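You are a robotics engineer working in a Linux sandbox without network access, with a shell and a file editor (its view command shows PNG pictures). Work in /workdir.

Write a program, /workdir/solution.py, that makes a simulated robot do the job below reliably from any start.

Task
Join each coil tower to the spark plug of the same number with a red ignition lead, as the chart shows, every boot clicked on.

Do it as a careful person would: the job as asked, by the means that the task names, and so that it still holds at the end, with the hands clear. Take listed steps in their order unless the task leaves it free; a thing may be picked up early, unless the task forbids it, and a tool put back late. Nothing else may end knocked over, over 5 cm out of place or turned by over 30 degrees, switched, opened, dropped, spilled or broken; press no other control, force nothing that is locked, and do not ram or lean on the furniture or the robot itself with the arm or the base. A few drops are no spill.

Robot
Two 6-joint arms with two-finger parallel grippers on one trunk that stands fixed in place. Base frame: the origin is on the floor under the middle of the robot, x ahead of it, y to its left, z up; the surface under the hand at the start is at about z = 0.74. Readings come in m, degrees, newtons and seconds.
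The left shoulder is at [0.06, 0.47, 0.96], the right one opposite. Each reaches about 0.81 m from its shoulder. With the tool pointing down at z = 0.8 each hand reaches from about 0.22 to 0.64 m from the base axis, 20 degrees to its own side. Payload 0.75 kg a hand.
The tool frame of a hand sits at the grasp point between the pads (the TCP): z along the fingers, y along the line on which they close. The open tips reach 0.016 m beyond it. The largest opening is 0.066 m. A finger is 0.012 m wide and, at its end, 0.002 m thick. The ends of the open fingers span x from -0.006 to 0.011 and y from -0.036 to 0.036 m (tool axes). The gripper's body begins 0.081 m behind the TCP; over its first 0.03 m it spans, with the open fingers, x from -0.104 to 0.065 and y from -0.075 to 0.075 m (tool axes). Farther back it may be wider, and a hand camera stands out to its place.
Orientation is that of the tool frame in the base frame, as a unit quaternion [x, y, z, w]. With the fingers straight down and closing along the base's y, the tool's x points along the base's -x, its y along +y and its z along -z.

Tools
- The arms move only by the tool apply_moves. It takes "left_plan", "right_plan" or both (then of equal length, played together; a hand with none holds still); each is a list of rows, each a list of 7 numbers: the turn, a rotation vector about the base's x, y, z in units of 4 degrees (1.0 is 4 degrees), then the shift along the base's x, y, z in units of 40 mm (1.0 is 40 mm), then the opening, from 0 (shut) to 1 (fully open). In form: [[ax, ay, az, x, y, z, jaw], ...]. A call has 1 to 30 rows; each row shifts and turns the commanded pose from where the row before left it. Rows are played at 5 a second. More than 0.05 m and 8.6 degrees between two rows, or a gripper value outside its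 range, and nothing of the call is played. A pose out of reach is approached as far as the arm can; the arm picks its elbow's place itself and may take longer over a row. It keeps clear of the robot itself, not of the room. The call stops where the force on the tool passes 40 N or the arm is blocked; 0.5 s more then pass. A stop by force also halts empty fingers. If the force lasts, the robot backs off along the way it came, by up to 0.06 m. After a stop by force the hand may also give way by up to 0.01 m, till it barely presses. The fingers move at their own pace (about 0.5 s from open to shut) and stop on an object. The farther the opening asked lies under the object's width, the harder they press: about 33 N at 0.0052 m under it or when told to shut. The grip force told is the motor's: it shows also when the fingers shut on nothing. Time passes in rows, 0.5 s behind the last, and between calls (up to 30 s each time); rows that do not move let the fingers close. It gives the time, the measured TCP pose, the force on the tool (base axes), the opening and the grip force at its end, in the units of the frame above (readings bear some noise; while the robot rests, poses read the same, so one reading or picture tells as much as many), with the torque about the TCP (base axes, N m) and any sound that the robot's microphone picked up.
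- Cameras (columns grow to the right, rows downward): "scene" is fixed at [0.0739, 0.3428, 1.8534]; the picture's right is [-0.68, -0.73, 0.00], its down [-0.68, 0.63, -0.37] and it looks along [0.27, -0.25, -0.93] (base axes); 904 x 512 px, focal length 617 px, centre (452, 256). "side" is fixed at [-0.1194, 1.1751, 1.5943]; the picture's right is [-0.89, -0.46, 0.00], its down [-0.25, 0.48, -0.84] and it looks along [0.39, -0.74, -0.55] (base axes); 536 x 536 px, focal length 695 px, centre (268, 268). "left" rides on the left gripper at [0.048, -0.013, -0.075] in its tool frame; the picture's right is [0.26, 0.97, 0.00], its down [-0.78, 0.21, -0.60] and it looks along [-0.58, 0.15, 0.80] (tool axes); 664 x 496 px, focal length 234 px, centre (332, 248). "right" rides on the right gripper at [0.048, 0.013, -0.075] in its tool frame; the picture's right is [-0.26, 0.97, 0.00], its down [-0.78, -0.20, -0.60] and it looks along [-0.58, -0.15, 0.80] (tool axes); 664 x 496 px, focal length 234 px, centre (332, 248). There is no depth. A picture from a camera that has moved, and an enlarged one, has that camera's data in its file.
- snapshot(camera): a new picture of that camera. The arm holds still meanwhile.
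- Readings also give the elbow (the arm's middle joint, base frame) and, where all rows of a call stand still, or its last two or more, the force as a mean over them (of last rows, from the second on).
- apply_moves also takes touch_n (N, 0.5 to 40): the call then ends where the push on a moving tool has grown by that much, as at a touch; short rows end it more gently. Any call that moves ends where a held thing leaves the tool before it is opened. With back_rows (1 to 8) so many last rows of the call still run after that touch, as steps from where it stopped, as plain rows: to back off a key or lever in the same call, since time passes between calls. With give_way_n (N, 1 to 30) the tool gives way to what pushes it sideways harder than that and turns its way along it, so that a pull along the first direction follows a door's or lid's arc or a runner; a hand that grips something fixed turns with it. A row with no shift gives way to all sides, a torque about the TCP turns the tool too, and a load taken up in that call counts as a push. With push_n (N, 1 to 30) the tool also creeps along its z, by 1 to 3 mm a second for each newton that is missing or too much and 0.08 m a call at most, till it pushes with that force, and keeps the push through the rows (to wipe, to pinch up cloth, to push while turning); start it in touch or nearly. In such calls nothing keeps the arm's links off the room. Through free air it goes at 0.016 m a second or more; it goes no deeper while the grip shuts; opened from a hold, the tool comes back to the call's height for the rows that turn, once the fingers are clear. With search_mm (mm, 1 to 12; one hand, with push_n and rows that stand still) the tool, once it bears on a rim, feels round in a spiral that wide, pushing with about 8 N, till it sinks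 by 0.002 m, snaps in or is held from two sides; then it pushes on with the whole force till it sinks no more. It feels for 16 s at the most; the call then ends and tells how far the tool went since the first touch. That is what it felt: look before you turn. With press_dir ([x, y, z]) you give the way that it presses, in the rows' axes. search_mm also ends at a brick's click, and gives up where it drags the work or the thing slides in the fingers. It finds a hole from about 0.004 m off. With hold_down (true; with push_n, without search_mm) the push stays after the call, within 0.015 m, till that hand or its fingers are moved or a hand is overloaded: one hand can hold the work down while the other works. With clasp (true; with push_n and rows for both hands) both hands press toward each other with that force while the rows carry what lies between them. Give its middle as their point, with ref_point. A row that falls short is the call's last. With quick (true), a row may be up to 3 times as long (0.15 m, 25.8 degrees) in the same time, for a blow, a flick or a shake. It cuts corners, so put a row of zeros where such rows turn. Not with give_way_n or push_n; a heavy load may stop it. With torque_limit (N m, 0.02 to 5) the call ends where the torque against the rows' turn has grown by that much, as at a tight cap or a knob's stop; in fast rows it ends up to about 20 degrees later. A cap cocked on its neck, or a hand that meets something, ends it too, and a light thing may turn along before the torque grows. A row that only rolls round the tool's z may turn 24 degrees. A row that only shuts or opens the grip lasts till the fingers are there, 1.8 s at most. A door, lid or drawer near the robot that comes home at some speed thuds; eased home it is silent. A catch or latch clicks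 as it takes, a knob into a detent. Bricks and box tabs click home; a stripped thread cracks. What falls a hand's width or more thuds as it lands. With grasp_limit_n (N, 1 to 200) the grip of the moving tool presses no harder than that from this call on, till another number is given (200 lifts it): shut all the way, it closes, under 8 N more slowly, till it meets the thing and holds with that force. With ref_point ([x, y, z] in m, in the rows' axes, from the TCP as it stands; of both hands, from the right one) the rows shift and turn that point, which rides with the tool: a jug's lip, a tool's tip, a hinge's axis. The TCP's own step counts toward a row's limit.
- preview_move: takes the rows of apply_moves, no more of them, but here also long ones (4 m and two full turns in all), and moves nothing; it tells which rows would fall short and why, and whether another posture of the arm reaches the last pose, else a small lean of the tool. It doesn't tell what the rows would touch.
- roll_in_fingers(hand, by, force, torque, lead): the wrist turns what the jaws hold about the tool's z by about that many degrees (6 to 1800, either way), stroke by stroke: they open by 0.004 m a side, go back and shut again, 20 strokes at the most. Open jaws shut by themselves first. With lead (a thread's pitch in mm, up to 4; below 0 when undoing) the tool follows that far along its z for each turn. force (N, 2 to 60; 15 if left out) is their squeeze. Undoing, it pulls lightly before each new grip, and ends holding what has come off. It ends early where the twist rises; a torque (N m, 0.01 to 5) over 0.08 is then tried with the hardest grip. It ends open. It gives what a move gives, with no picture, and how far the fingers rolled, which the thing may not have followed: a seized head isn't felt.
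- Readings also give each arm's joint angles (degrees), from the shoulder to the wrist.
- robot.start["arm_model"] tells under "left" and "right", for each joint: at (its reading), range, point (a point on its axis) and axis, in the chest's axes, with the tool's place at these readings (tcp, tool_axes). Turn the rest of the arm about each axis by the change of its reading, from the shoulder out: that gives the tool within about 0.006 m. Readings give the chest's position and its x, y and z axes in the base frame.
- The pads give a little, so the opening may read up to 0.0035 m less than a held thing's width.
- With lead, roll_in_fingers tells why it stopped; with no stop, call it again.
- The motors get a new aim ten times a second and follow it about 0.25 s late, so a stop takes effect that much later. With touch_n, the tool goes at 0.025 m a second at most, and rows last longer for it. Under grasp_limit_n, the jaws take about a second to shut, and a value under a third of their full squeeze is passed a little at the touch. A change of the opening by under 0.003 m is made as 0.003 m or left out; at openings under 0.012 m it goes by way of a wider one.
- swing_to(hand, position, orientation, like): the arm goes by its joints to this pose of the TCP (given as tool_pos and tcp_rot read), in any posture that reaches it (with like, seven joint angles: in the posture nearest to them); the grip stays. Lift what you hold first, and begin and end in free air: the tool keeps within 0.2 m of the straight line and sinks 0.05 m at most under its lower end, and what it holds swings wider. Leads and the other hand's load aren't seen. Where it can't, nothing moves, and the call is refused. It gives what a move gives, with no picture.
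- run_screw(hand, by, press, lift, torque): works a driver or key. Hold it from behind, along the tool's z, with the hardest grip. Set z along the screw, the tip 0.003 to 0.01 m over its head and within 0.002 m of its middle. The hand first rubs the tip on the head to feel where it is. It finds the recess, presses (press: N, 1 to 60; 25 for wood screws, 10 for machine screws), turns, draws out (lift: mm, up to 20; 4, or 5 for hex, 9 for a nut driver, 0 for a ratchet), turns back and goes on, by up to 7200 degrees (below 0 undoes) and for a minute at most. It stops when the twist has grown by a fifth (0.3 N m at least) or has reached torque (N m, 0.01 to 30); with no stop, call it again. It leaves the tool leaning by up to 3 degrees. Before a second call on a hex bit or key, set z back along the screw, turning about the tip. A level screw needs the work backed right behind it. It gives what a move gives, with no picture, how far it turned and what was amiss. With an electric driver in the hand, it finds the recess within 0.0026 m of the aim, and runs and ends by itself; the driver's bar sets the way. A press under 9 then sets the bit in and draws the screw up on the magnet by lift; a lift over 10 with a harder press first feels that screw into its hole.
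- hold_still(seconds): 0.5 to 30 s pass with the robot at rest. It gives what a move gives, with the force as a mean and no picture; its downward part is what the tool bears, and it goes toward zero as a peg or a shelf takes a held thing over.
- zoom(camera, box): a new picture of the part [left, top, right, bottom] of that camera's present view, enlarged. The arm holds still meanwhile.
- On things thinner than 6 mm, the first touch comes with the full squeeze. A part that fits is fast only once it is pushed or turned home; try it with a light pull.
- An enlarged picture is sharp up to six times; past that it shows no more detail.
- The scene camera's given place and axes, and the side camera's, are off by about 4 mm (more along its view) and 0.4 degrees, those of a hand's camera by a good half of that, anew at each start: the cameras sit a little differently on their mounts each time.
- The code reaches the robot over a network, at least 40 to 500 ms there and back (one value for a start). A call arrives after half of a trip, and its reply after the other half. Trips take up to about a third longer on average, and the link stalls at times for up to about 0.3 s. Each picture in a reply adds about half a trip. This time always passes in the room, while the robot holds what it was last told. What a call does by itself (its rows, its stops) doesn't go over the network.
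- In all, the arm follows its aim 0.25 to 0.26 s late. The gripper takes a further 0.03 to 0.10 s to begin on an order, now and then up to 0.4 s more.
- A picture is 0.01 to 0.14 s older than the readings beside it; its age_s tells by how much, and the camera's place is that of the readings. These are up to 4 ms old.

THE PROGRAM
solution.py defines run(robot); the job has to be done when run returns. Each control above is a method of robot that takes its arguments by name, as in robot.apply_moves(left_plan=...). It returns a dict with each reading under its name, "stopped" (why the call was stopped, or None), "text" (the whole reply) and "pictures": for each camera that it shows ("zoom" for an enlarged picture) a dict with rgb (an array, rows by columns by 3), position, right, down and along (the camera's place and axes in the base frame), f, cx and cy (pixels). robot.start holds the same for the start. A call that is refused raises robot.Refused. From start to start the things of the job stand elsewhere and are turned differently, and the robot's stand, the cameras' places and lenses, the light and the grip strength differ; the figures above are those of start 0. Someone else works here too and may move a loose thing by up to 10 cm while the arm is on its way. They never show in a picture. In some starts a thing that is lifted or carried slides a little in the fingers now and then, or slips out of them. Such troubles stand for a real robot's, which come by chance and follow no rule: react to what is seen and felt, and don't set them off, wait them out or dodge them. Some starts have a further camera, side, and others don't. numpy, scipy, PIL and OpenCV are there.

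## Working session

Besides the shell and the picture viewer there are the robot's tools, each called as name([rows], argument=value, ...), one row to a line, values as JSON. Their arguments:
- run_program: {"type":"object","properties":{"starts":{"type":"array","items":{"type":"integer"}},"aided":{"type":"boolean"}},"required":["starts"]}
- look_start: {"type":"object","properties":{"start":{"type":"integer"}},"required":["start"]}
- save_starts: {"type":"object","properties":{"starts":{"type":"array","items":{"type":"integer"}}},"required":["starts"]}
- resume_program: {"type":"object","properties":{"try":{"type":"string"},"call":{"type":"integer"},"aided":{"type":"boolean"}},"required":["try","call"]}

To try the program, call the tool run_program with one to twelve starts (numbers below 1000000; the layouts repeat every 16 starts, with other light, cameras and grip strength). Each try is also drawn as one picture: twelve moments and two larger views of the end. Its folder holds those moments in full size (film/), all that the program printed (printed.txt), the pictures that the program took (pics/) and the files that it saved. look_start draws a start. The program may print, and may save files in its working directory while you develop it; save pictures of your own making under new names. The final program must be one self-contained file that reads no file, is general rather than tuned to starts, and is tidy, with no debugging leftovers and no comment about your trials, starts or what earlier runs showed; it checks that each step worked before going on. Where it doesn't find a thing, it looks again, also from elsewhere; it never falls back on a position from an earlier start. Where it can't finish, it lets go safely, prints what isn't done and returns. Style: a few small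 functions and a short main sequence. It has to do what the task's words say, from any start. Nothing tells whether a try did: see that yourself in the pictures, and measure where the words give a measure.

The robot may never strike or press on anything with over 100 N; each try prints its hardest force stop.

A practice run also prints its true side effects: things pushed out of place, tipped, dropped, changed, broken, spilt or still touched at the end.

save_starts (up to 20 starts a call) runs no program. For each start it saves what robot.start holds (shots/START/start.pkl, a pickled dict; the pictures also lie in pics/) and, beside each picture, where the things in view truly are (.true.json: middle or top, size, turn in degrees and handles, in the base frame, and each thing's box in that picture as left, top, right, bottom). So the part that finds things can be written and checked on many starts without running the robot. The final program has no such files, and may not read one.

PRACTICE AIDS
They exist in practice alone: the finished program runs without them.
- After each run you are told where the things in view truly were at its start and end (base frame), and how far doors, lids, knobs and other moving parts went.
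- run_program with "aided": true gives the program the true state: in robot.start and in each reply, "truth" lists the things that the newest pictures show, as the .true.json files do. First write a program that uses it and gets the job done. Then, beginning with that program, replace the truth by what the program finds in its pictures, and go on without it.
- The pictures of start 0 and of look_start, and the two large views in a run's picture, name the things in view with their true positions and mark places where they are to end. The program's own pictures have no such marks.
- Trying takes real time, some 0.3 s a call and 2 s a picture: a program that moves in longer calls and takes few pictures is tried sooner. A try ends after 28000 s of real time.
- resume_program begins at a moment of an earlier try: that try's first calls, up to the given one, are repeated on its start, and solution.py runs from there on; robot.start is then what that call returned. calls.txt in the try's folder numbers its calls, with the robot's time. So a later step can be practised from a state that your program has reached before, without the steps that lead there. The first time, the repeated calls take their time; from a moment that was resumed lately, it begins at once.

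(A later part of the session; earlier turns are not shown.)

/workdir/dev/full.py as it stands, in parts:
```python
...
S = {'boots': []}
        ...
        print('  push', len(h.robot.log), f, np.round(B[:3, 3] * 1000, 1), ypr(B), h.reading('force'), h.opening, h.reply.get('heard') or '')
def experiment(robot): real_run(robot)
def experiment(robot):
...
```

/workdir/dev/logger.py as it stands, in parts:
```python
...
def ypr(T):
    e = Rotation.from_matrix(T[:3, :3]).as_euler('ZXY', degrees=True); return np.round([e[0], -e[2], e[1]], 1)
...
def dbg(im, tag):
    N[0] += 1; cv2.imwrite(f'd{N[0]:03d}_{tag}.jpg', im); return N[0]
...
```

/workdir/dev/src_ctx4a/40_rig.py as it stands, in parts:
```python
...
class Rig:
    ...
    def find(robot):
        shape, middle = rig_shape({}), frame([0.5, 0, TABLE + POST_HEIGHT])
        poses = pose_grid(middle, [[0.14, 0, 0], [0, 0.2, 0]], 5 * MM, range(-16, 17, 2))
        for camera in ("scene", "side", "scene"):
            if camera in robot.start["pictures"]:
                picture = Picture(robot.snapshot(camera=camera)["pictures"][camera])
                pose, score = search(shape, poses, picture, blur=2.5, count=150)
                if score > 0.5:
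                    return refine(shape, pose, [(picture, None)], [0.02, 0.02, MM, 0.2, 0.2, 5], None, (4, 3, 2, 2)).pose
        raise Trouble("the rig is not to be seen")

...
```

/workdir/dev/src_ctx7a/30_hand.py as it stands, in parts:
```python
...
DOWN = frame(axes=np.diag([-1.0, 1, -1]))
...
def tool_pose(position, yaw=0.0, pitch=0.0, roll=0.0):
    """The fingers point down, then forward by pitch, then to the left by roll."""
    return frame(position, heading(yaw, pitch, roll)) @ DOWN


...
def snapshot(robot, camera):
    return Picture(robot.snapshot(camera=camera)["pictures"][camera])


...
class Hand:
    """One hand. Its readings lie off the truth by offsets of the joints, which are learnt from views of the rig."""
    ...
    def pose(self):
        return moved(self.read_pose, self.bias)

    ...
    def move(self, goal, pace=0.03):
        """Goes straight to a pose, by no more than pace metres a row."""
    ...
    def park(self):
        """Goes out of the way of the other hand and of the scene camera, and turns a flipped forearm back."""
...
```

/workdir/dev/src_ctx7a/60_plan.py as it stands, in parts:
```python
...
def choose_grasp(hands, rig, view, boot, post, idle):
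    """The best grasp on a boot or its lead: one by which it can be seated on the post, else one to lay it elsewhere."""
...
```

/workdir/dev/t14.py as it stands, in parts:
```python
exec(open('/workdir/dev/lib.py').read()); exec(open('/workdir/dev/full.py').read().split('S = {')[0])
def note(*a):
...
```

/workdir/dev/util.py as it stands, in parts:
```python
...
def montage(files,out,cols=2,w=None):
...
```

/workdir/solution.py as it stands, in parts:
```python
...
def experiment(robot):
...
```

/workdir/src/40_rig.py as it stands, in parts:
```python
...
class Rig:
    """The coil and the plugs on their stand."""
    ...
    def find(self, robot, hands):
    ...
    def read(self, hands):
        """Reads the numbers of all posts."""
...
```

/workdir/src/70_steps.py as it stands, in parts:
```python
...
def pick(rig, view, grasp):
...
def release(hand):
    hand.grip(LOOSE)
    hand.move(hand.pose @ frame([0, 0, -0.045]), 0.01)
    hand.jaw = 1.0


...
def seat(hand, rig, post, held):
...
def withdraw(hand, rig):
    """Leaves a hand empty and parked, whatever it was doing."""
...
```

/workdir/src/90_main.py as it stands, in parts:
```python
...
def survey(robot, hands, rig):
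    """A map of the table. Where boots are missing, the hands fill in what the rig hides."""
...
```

View /workdir/pics/layouts.png

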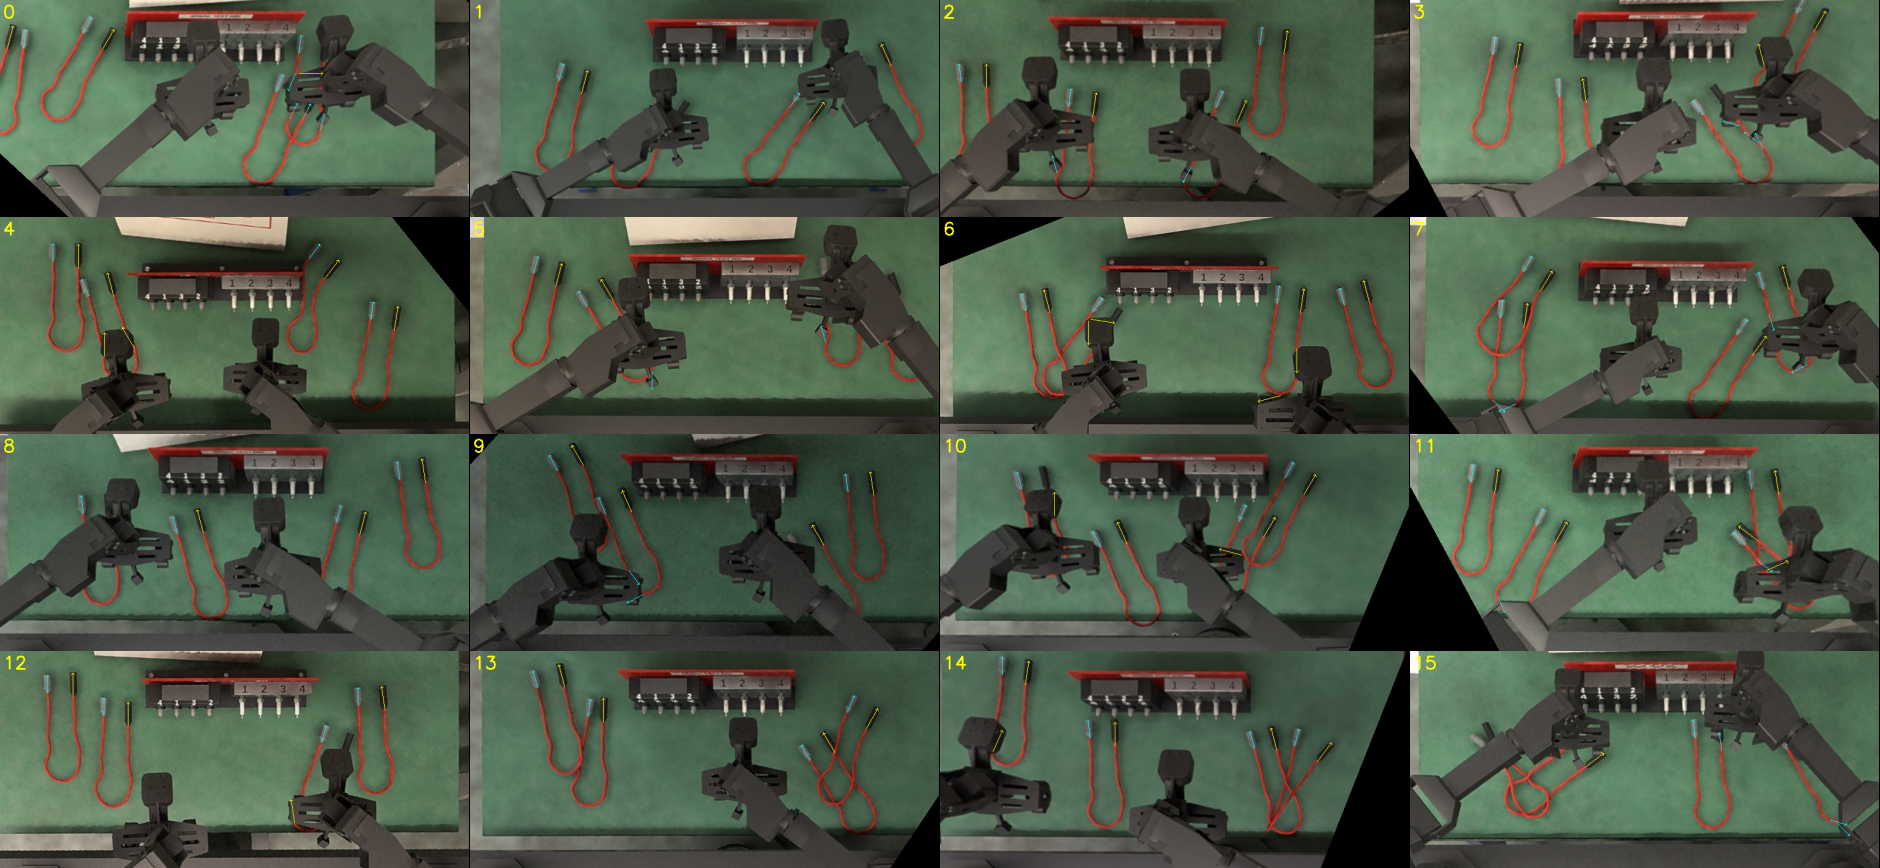

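```bash
cd /workdir && sed -i 's/if fit.share > (0.55 if wide else 0.45):/if fit.share > 0.55:/' src/40_rig.py && cat > dev/e15.py <<'E'
exec(open('/workdir/dev/full.py').read().split('def experiment')[0])
def boots(r):
    return [(t['name'][0], np.array(t['centre']), t['yaw'], t['tilt']) for t in r.get('truth', []) if 'boot' in t['name']]
def look(robot, h, tag):
    cam = 'side' if 'side' in robot.start['pictures'] else 'scene'
    r = robot.snapshot(camera=cam); dbg(r['pictures'][cam]['rgb'][:, :, ::-1], 'hang')
    tr = r['truth']; tr = tr['things'] if isinstance(tr, dict) else tr
    b = [(t['name'][0], np.array(t['centre']), t['yaw'], t['tilt']) for t in tr if 'boot' in t['name']]
    old = S.setdefault('old', b)
    b = [x for x in b if min(norm(x[1] - o[1]) for o in old) > .01]
    print(tag, np.round(h.pose[:3, 3], 2), ypr(h.pose @ DOWN).round(), *[f'{k}{np.round(c, 2)} {y:.0f}/{t}' for k, c, y, t in b])
def experiment(robot):
    import sys, io
    out, sys.stdout = sys.stdout, io.StringIO()
    hands, rig = [Hand(robot, name) for name in ("left", "right")], Rig()
    for h in hands: withdraw(h, rig)
    rig.find(robot, hands); rig.read(hands); view = survey(robot, hands, rig)
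    leads = view.leads(4)
    lead = max(leads, key=lambda l: l[0].pose[1, 3]); h = hands[0]; side = 1
    post = [p for p in rig.posts if p.y == 125][0]
    g = choose_grasp(hands, rig, view, lead[0], post, 0); h = g.hand
    sys.stdout = out; look(robot, h, 'before'); sys.stdout = io.StringIO()
    pick(rig, view, g); sys.stdout = out
    x, y = h.pose[:2, 3]
    for z, pitch in ((.92, 22), (1.0, 30), (1.08, 40), (1.16, 50), (1.22, 60), (1.28, 70)):
        h.move(tool_pose([.42, min(y, .35), z], -20, pitch), .02); look(robot, h, 'up')
    for p, yaw, pitch in (([.42, .0, 1.25], -45, 70), ([.42, -.05, 1.15], -45, 60), ([.38, .0, 1.08], -45, 50), ([.36, .08, 1.0], -20, 35), ([.38, .15, .92], 0, 22), ([.42, rig.pose[1, 3] + .125, .84], 0, 22)):
        try: h.move(tool_pose(p, yaw, pitch), .02)
        except Trouble as t: print(t)
        look(robot, h, 'lay')
    sys.stdout = io.StringIO(); seat(h, rig, post, g.held); release(h); h.park(); sys.stdout = out
    look(robot, h, 'end'); survey(robot, hands, rig)
E
./mk.sh e15; for n in 0 1 2 3 4 5 6 7 8 9 10 11 12 13 14 15; do ls shots/$n/pics | grep -c side; done | tr '\n' ' '
```

```text
1327 solution.py
3 3 3 3 3 3 3 3 3 3 3 3 3 3 3 3 
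```

run_program(starts=[0,12], aided=true)

```text
start 0: the program ran to its end; ended at 108 s after 99 calls; force stops 0; side effects: none; picture: runs/029_start0/film.png
truly, at the start (base frame, m): red ignition lead middle [0.447, 0.582, 0.746]; grey coil boot middle [0.584, 0.53, 0.751], turned 82.0 degrees; black plug boot middle [0.591, 0.567, 0.75], turned 73.0 degrees; red ignition lead middle [0.476, 0.415, 0.744]; grey coil boot middle [0.62, 0.372, 0.75], turned -119.0 degrees; black plug boot middle [0.585, 0.318, 0.749], turned -119.0 degrees; red ignition lead middle [0.316, -0.101, 0.746]; grey coil boot middle [0.472, -0.12, 0.75], turned -109.0 degrees; black plug boot middle [0.423, -0.202, 0.75], turned -118.0 degrees; red ignition lead middle [0.422, -0.192, 0.744]; grey coil boot middle [0.572, -0.174, 0.75], turned -96.0 degrees; black plug boot middle [0.559, -0.237, 0.749], turned -94.0 degrees
truly, at the end (base frame, m): red ignition lead middle [0.363, 0.217, 0.76]; grey coil boot middle [0.507, 0.195, 0.79], turned 90.0 degrees; black plug boot middle [0.459, 0.131, 0.75], turned 39.0 degrees; red ignition lead middle [0.476, 0.414, 0.744]; grey coil boot middle [0.62, 0.372, 0.75], turned -119.0 degrees; black plug boot middle [0.585, 0.318, 0.749], turned -119.0 degrees; red ignition lead middle [0.316, -0.101, 0.746]; grey coil boot middle [0.472, -0.12, 0.75], turned -109.0 degrees; black plug boot middle [0.423, -0.202, 0.75], turned -118.0 degrees; red ignition lead middle [0.422, -0.192, 0.744]; grey coil boot middle [0.572, -0.174, 0.75], turned -96.0 degrees; black plug boot middle [0.559, -0.237, 0.749], turned -94.0 degrees
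before [0.06 0.2  1.02] [ 0. 12. -0.]
up [0.42 0.35 0.93] [-20.  22.   0.] g[0.43 0.35 0.93] 69/90 b[0.46 0.51 0.75] 118/90
up [0.42 0.35 0.99] [-21.  29.  -0.] g[0.42 0.35 0.99] 69/97 b[0.46 0.51 0.75] 131/81
up [0.42 0.34 1.08] [-21.  40.  -1.] g[0.43 0.34 1.08] 68/108 b[0.46 0.51 0.76] 171/64
up [0.42 0.35 1.16] [-21.  50.  -0.] g[0.43 0.35 1.16] 69/117 b[0.42 0.48 0.77] -160/44
up [0.42 0.35 1.22] [-21.  60.  -0.] g[0.43 0.35 1.22] 68/127 b[0.4  0.48 0.78] -134/30
up [0.42 0.35 1.28] [-20.  70.   0.] g[0.43 0.35 1.28] 70/137 b[0.38 0.42 0.81] -128/16
lay [ 0.42 -0.    1.25] [-45.  69.  -1.] g[ 0.42 -0.01  1.25] 45/136 b[0.41 0.06 0.78] -153/15
lay [ 0.42 -0.05  1.15] [-44.  60.   0.] g[ 0.42 -0.05  1.15] 45/128 b[0.41 0.1  0.77] -166/45
lay [ 0.38 -0.    1.07] [-44.  49.   0.] g[ 0.39 -0.01  1.07] 45/117 b[0.41 0.11 0.76] 145/59
lay [0.36 0.08 1.  ] [-19.  36.   1.] g[0.36 0.07 1.  ] 70/104 b[0.4  0.11 0.76] 106/70
lay [0.38 0.15 0.93] [ 0. 24. -1.] g[0.38 0.14 0.93] 89/92 b[0.4  0.1  0.76] 88/73
lay [0.42 0.2  0.84] [ 1. 22. -0.] g[0.42 0.2  0.83] 90/90 b[0.4  0.12 0.75] 58/90
end [0.06 0.2  1.01] [-0. 11.  2.] g[0.51 0.2  0.79] 90/91 b[0.46 0.13 0.75] 39/90

VIEW 32 call 99 t None p1.00 t1.00 p1.00 p0.99 t0.99 t0.99 p0.91 views 4 chk

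start 12: the program ran to its end; ended at 141 s after 100 calls; force stops 0; side effects: none; picture: runs/029_start12/film.png
truly, at the start (base frame, m): red ignition lead middle [0.45, 0.439, 0.744]; grey coil boot middle [0.594, 0.474, 0.75], turned -89.0 degrees; black plug boot middle [0.594, 0.409, 0.749], turned -89.0 degrees; red ignition lead middle [0.384, 0.307, 0.744]; grey coil boot middle [0.537, 0.331, 0.75], turned -92.0 degrees; black plug boot middle [0.518, 0.269, 0.749], turned -90.0 degrees; red ignition lead middle [0.315, -0.211, 0.744]; grey coil boot middle [0.466, -0.229, 0.75], turned -109.0 degrees; black plug boot middle [0.437, -0.287, 0.749], turned -109.0 degrees; red ignition lead middle [0.415, -0.358, 0.744]; grey coil boot middle [0.561, -0.316, 0.75], turned -85.0 degrees; black plug boot middle [0.558, -0.38, 0.749], turned -85.0 degrees
truly, at the end (base frame, m): red ignition lead middle [0.336, 0.151, 0.756]; grey coil boot middle [0.507, 0.145, 0.79], turned -90.0 degrees; black plug boot middle [0.401, 0.017, 0.75], turned -133.0 degrees; red ignition lead middle [0.384, 0.307, 0.744]; grey coil boot middle [0.537, 0.331, 0.751], turned -91.0 degrees; black plug boot middle [0.518, 0.269, 0.749], turned -90.0 degrees; red ignition lead middle [0.315, -0.211, 0.744]; grey coil boot middle [0.466, -0.229, 0.75], turned -109.0 degrees; black plug boot middle [0.437, -0.287, 0.749], turned -109.0 degrees; red ignition lead middle [0.415, -0.358, 0.744]; grey coil boot middle [0.561, -0.316, 0.75], turned -85.0 degrees; black plug boot middle [0.558, -0.38, 0.749], turned -85.0 degrees
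before [0.06 0.18 1.03] [-0. 13. -1.]
up [0.43 0.35 0.94] [-20.  23.  -0.] g[0.42 0.35 0.93] -110/90 b[0.48 0.37 0.75] -84/90
up [0.42 0.35 1.  ] [-20.  30.  -0.] g[0.41 0.35 0.99] -109/97 b[0.46 0.36 0.76] -109/79
up [0.42 0.35 1.08] [-20.  39.  -0.] g[0.42 0.35 1.07] -110/107 b[0.47 0.36 0.76] -153/64
up [0.42 0.35 1.16] [-20.  50.  -0.] g[0.42 0.35 1.15] -110/117 b[0.46 0.35 0.77] 169/47
up [0.42 0.35 1.22] [-20.  60.  -0.] g[0.42 0.35 1.21] -110/127 b[0.44 0.35 0.77] 136/33
up [0.42 0.35 1.28] [-21.  70.  -0.] g[0.42 0.34 1.27] -111/137 b[0.3  0.28 0.81] 84/24
lay [0.42 0.   1.25] [-44.  70.   0.] g[ 0.42 -0.    1.24] -134/137 b[0.34 0.06 0.77] 65/10
lay [ 0.42 -0.05  1.15] [-44.  60.   1.] g[ 0.41 -0.05  1.14] -134/127 b[0.33 0.06 0.77] 121/15
lay [ 0.38 -0.    1.08] [-45.  50.   1.] g[ 0.37 -0.    1.06] -134/116 b[0.32 0.06 0.77] -169/41
lay [0.36 0.08 1.01] [-19.  37.   1.] g[0.35 0.08 1.  ] -109/104 b[0.32 0.07 0.76] -133/60
lay [0.38 0.15 0.93] [ 0. 24. -0.] g[0.37 0.15 0.92] -90/91 b[0.32 0.08 0.76] -113/60
lay [0.42 0.15 0.83] [ 1. 21.  1.] g[0.41 0.15 0.83] -89/88 b[0.34 0.07 0.76] -104/67
end [0.06 0.19 1.02] [-0. 13.  1.] g[0.51 0.14 0.79] -90/90 b[0.4  0.02 0.75] -133/90

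VIEW 32 call 100 t None t1.00 t1.00 t1.00 p1.00 p1.00 p0.99 p0.93 views 4 chk
```

```bash
cd /workdir && python3 - <<'E'
import sys,glob; sys.path.insert(0,'dev'); import util
a=sorted(glob.glob('runs/029_start0/d*hang.jpg')); b=sorted(glob.glob('runs/029_start12/d*hang.jpg'))
util.montage([x[i] for x in (a,b) for i in (2,4,6,7,9,11,12,13)],'pics/m.png',4,420)
E
```

```text
(no output)
```

View /workdir/pics/m.png

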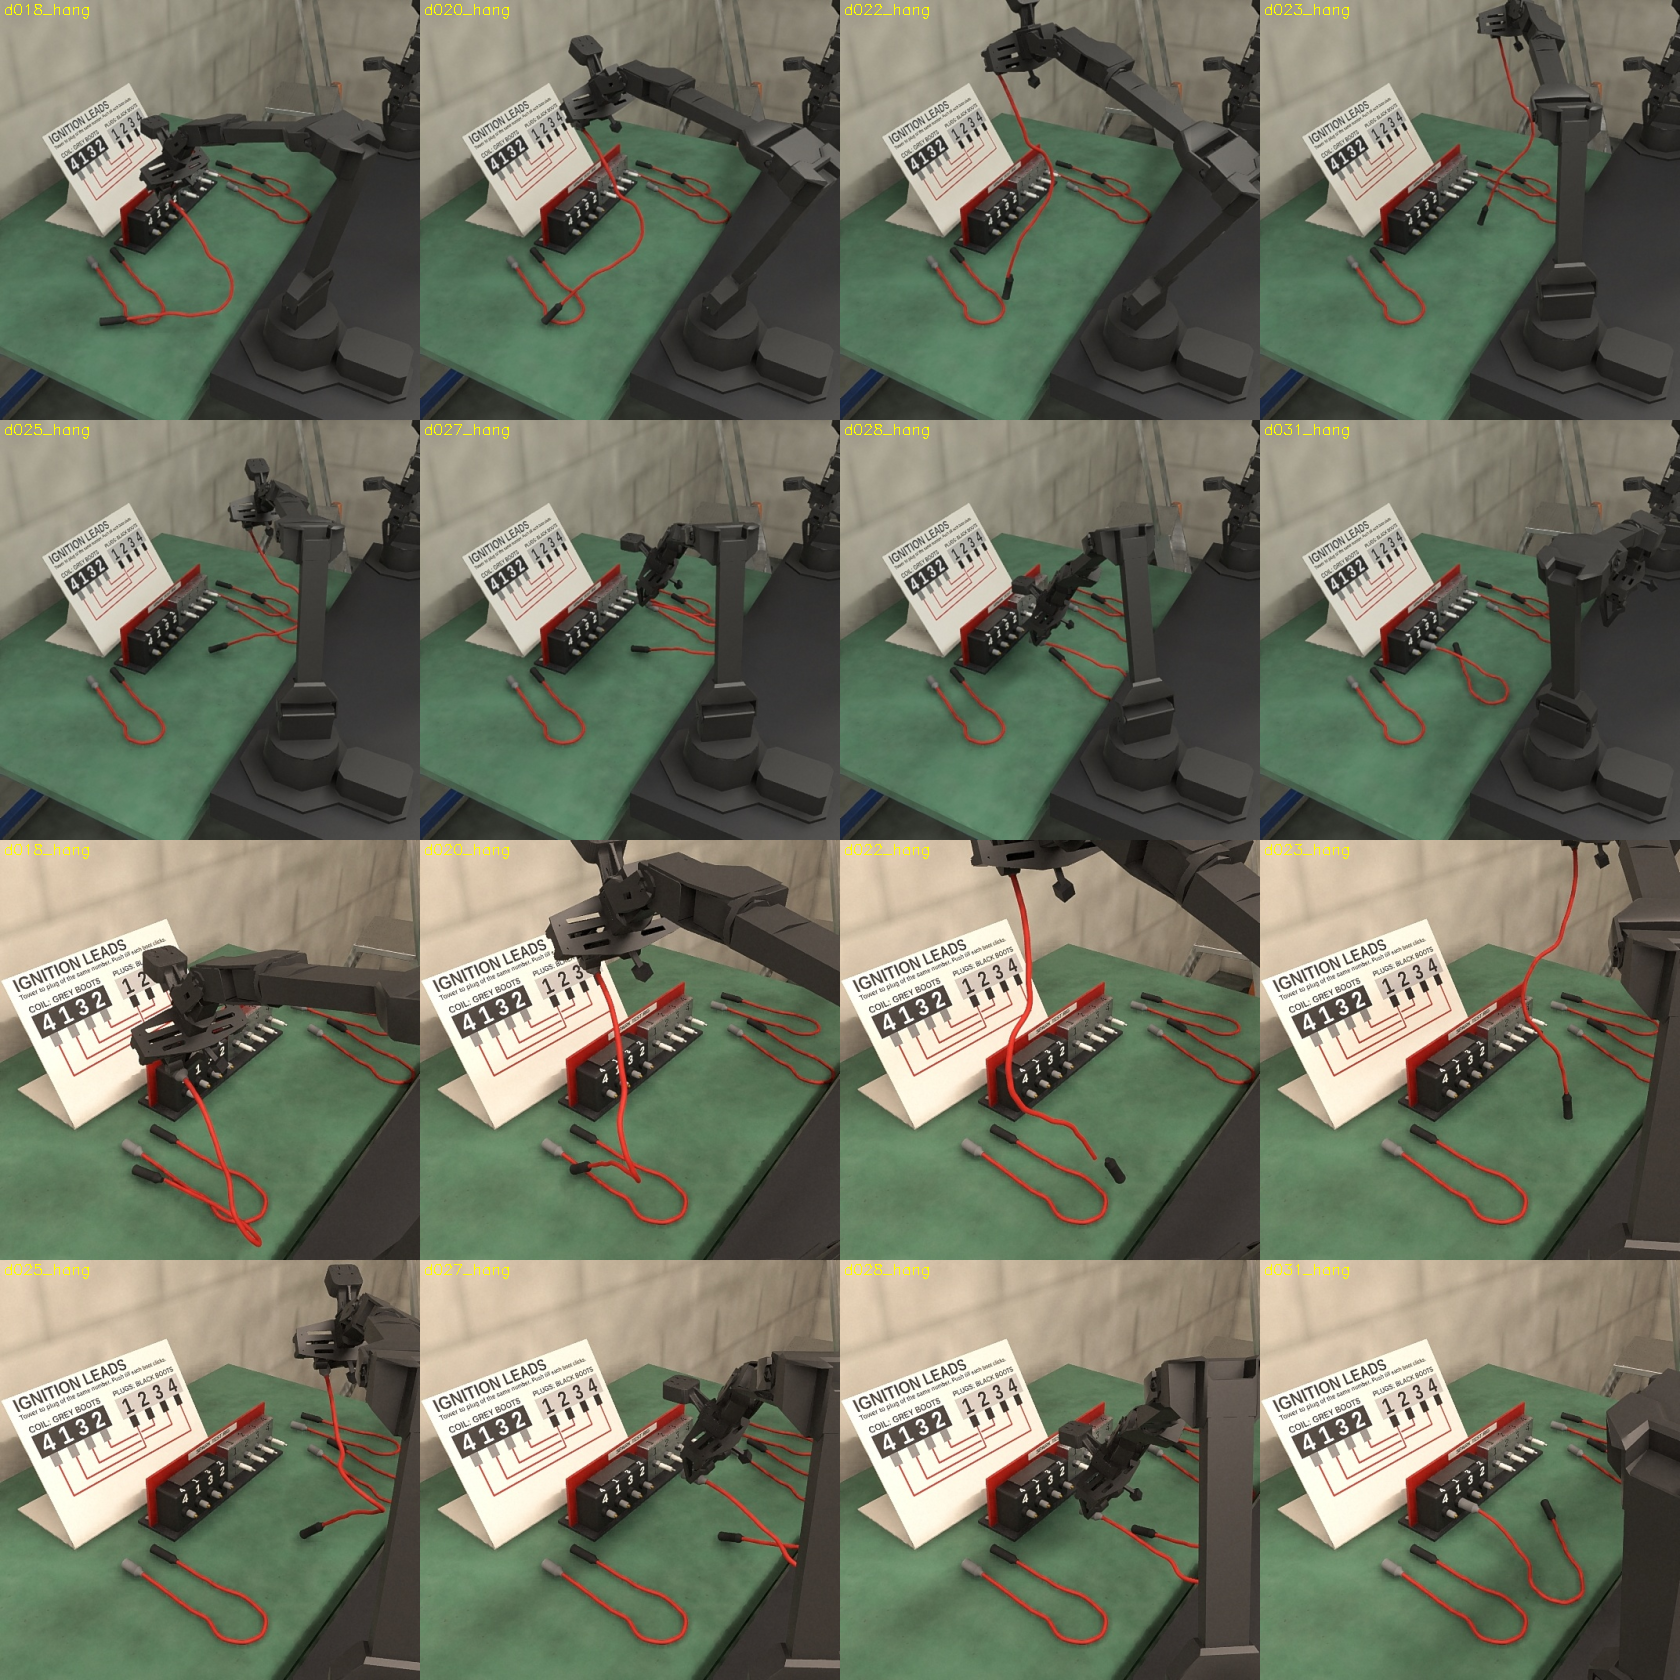

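```bash
cd /workdir
cat > dev/strip.py <<'E'
import sys,glob; sys.path.insert(0,'/workdir/dev'); import util,cv2,numpy as np
n=int(sys.argv[1]); ims=[]
for r in sys.argv[2:]:
    for f in sorted(glob.glob(f'/workdir/runs/{r}*/d*_view.jpg')):
        im=np.ascontiguousarray(cv2.imread(f)[40:360,90:-90]); cv2.putText(im,r.split('start')[-1]+':'+f[-12:-9].lstrip('0'),(4,32),0,1.2,(0,255,255),2); ims.append(im)
    while len(ims)%n: ims.append(ims[0]*0)
util.montage(ims,'/workdir/pics/m.png',n,1900//n)
E
python3 dev/strip.py 6 028_start64 028_start65 028_start69 028_start72 028_start74 028_start78
```

```text
(no output)
```

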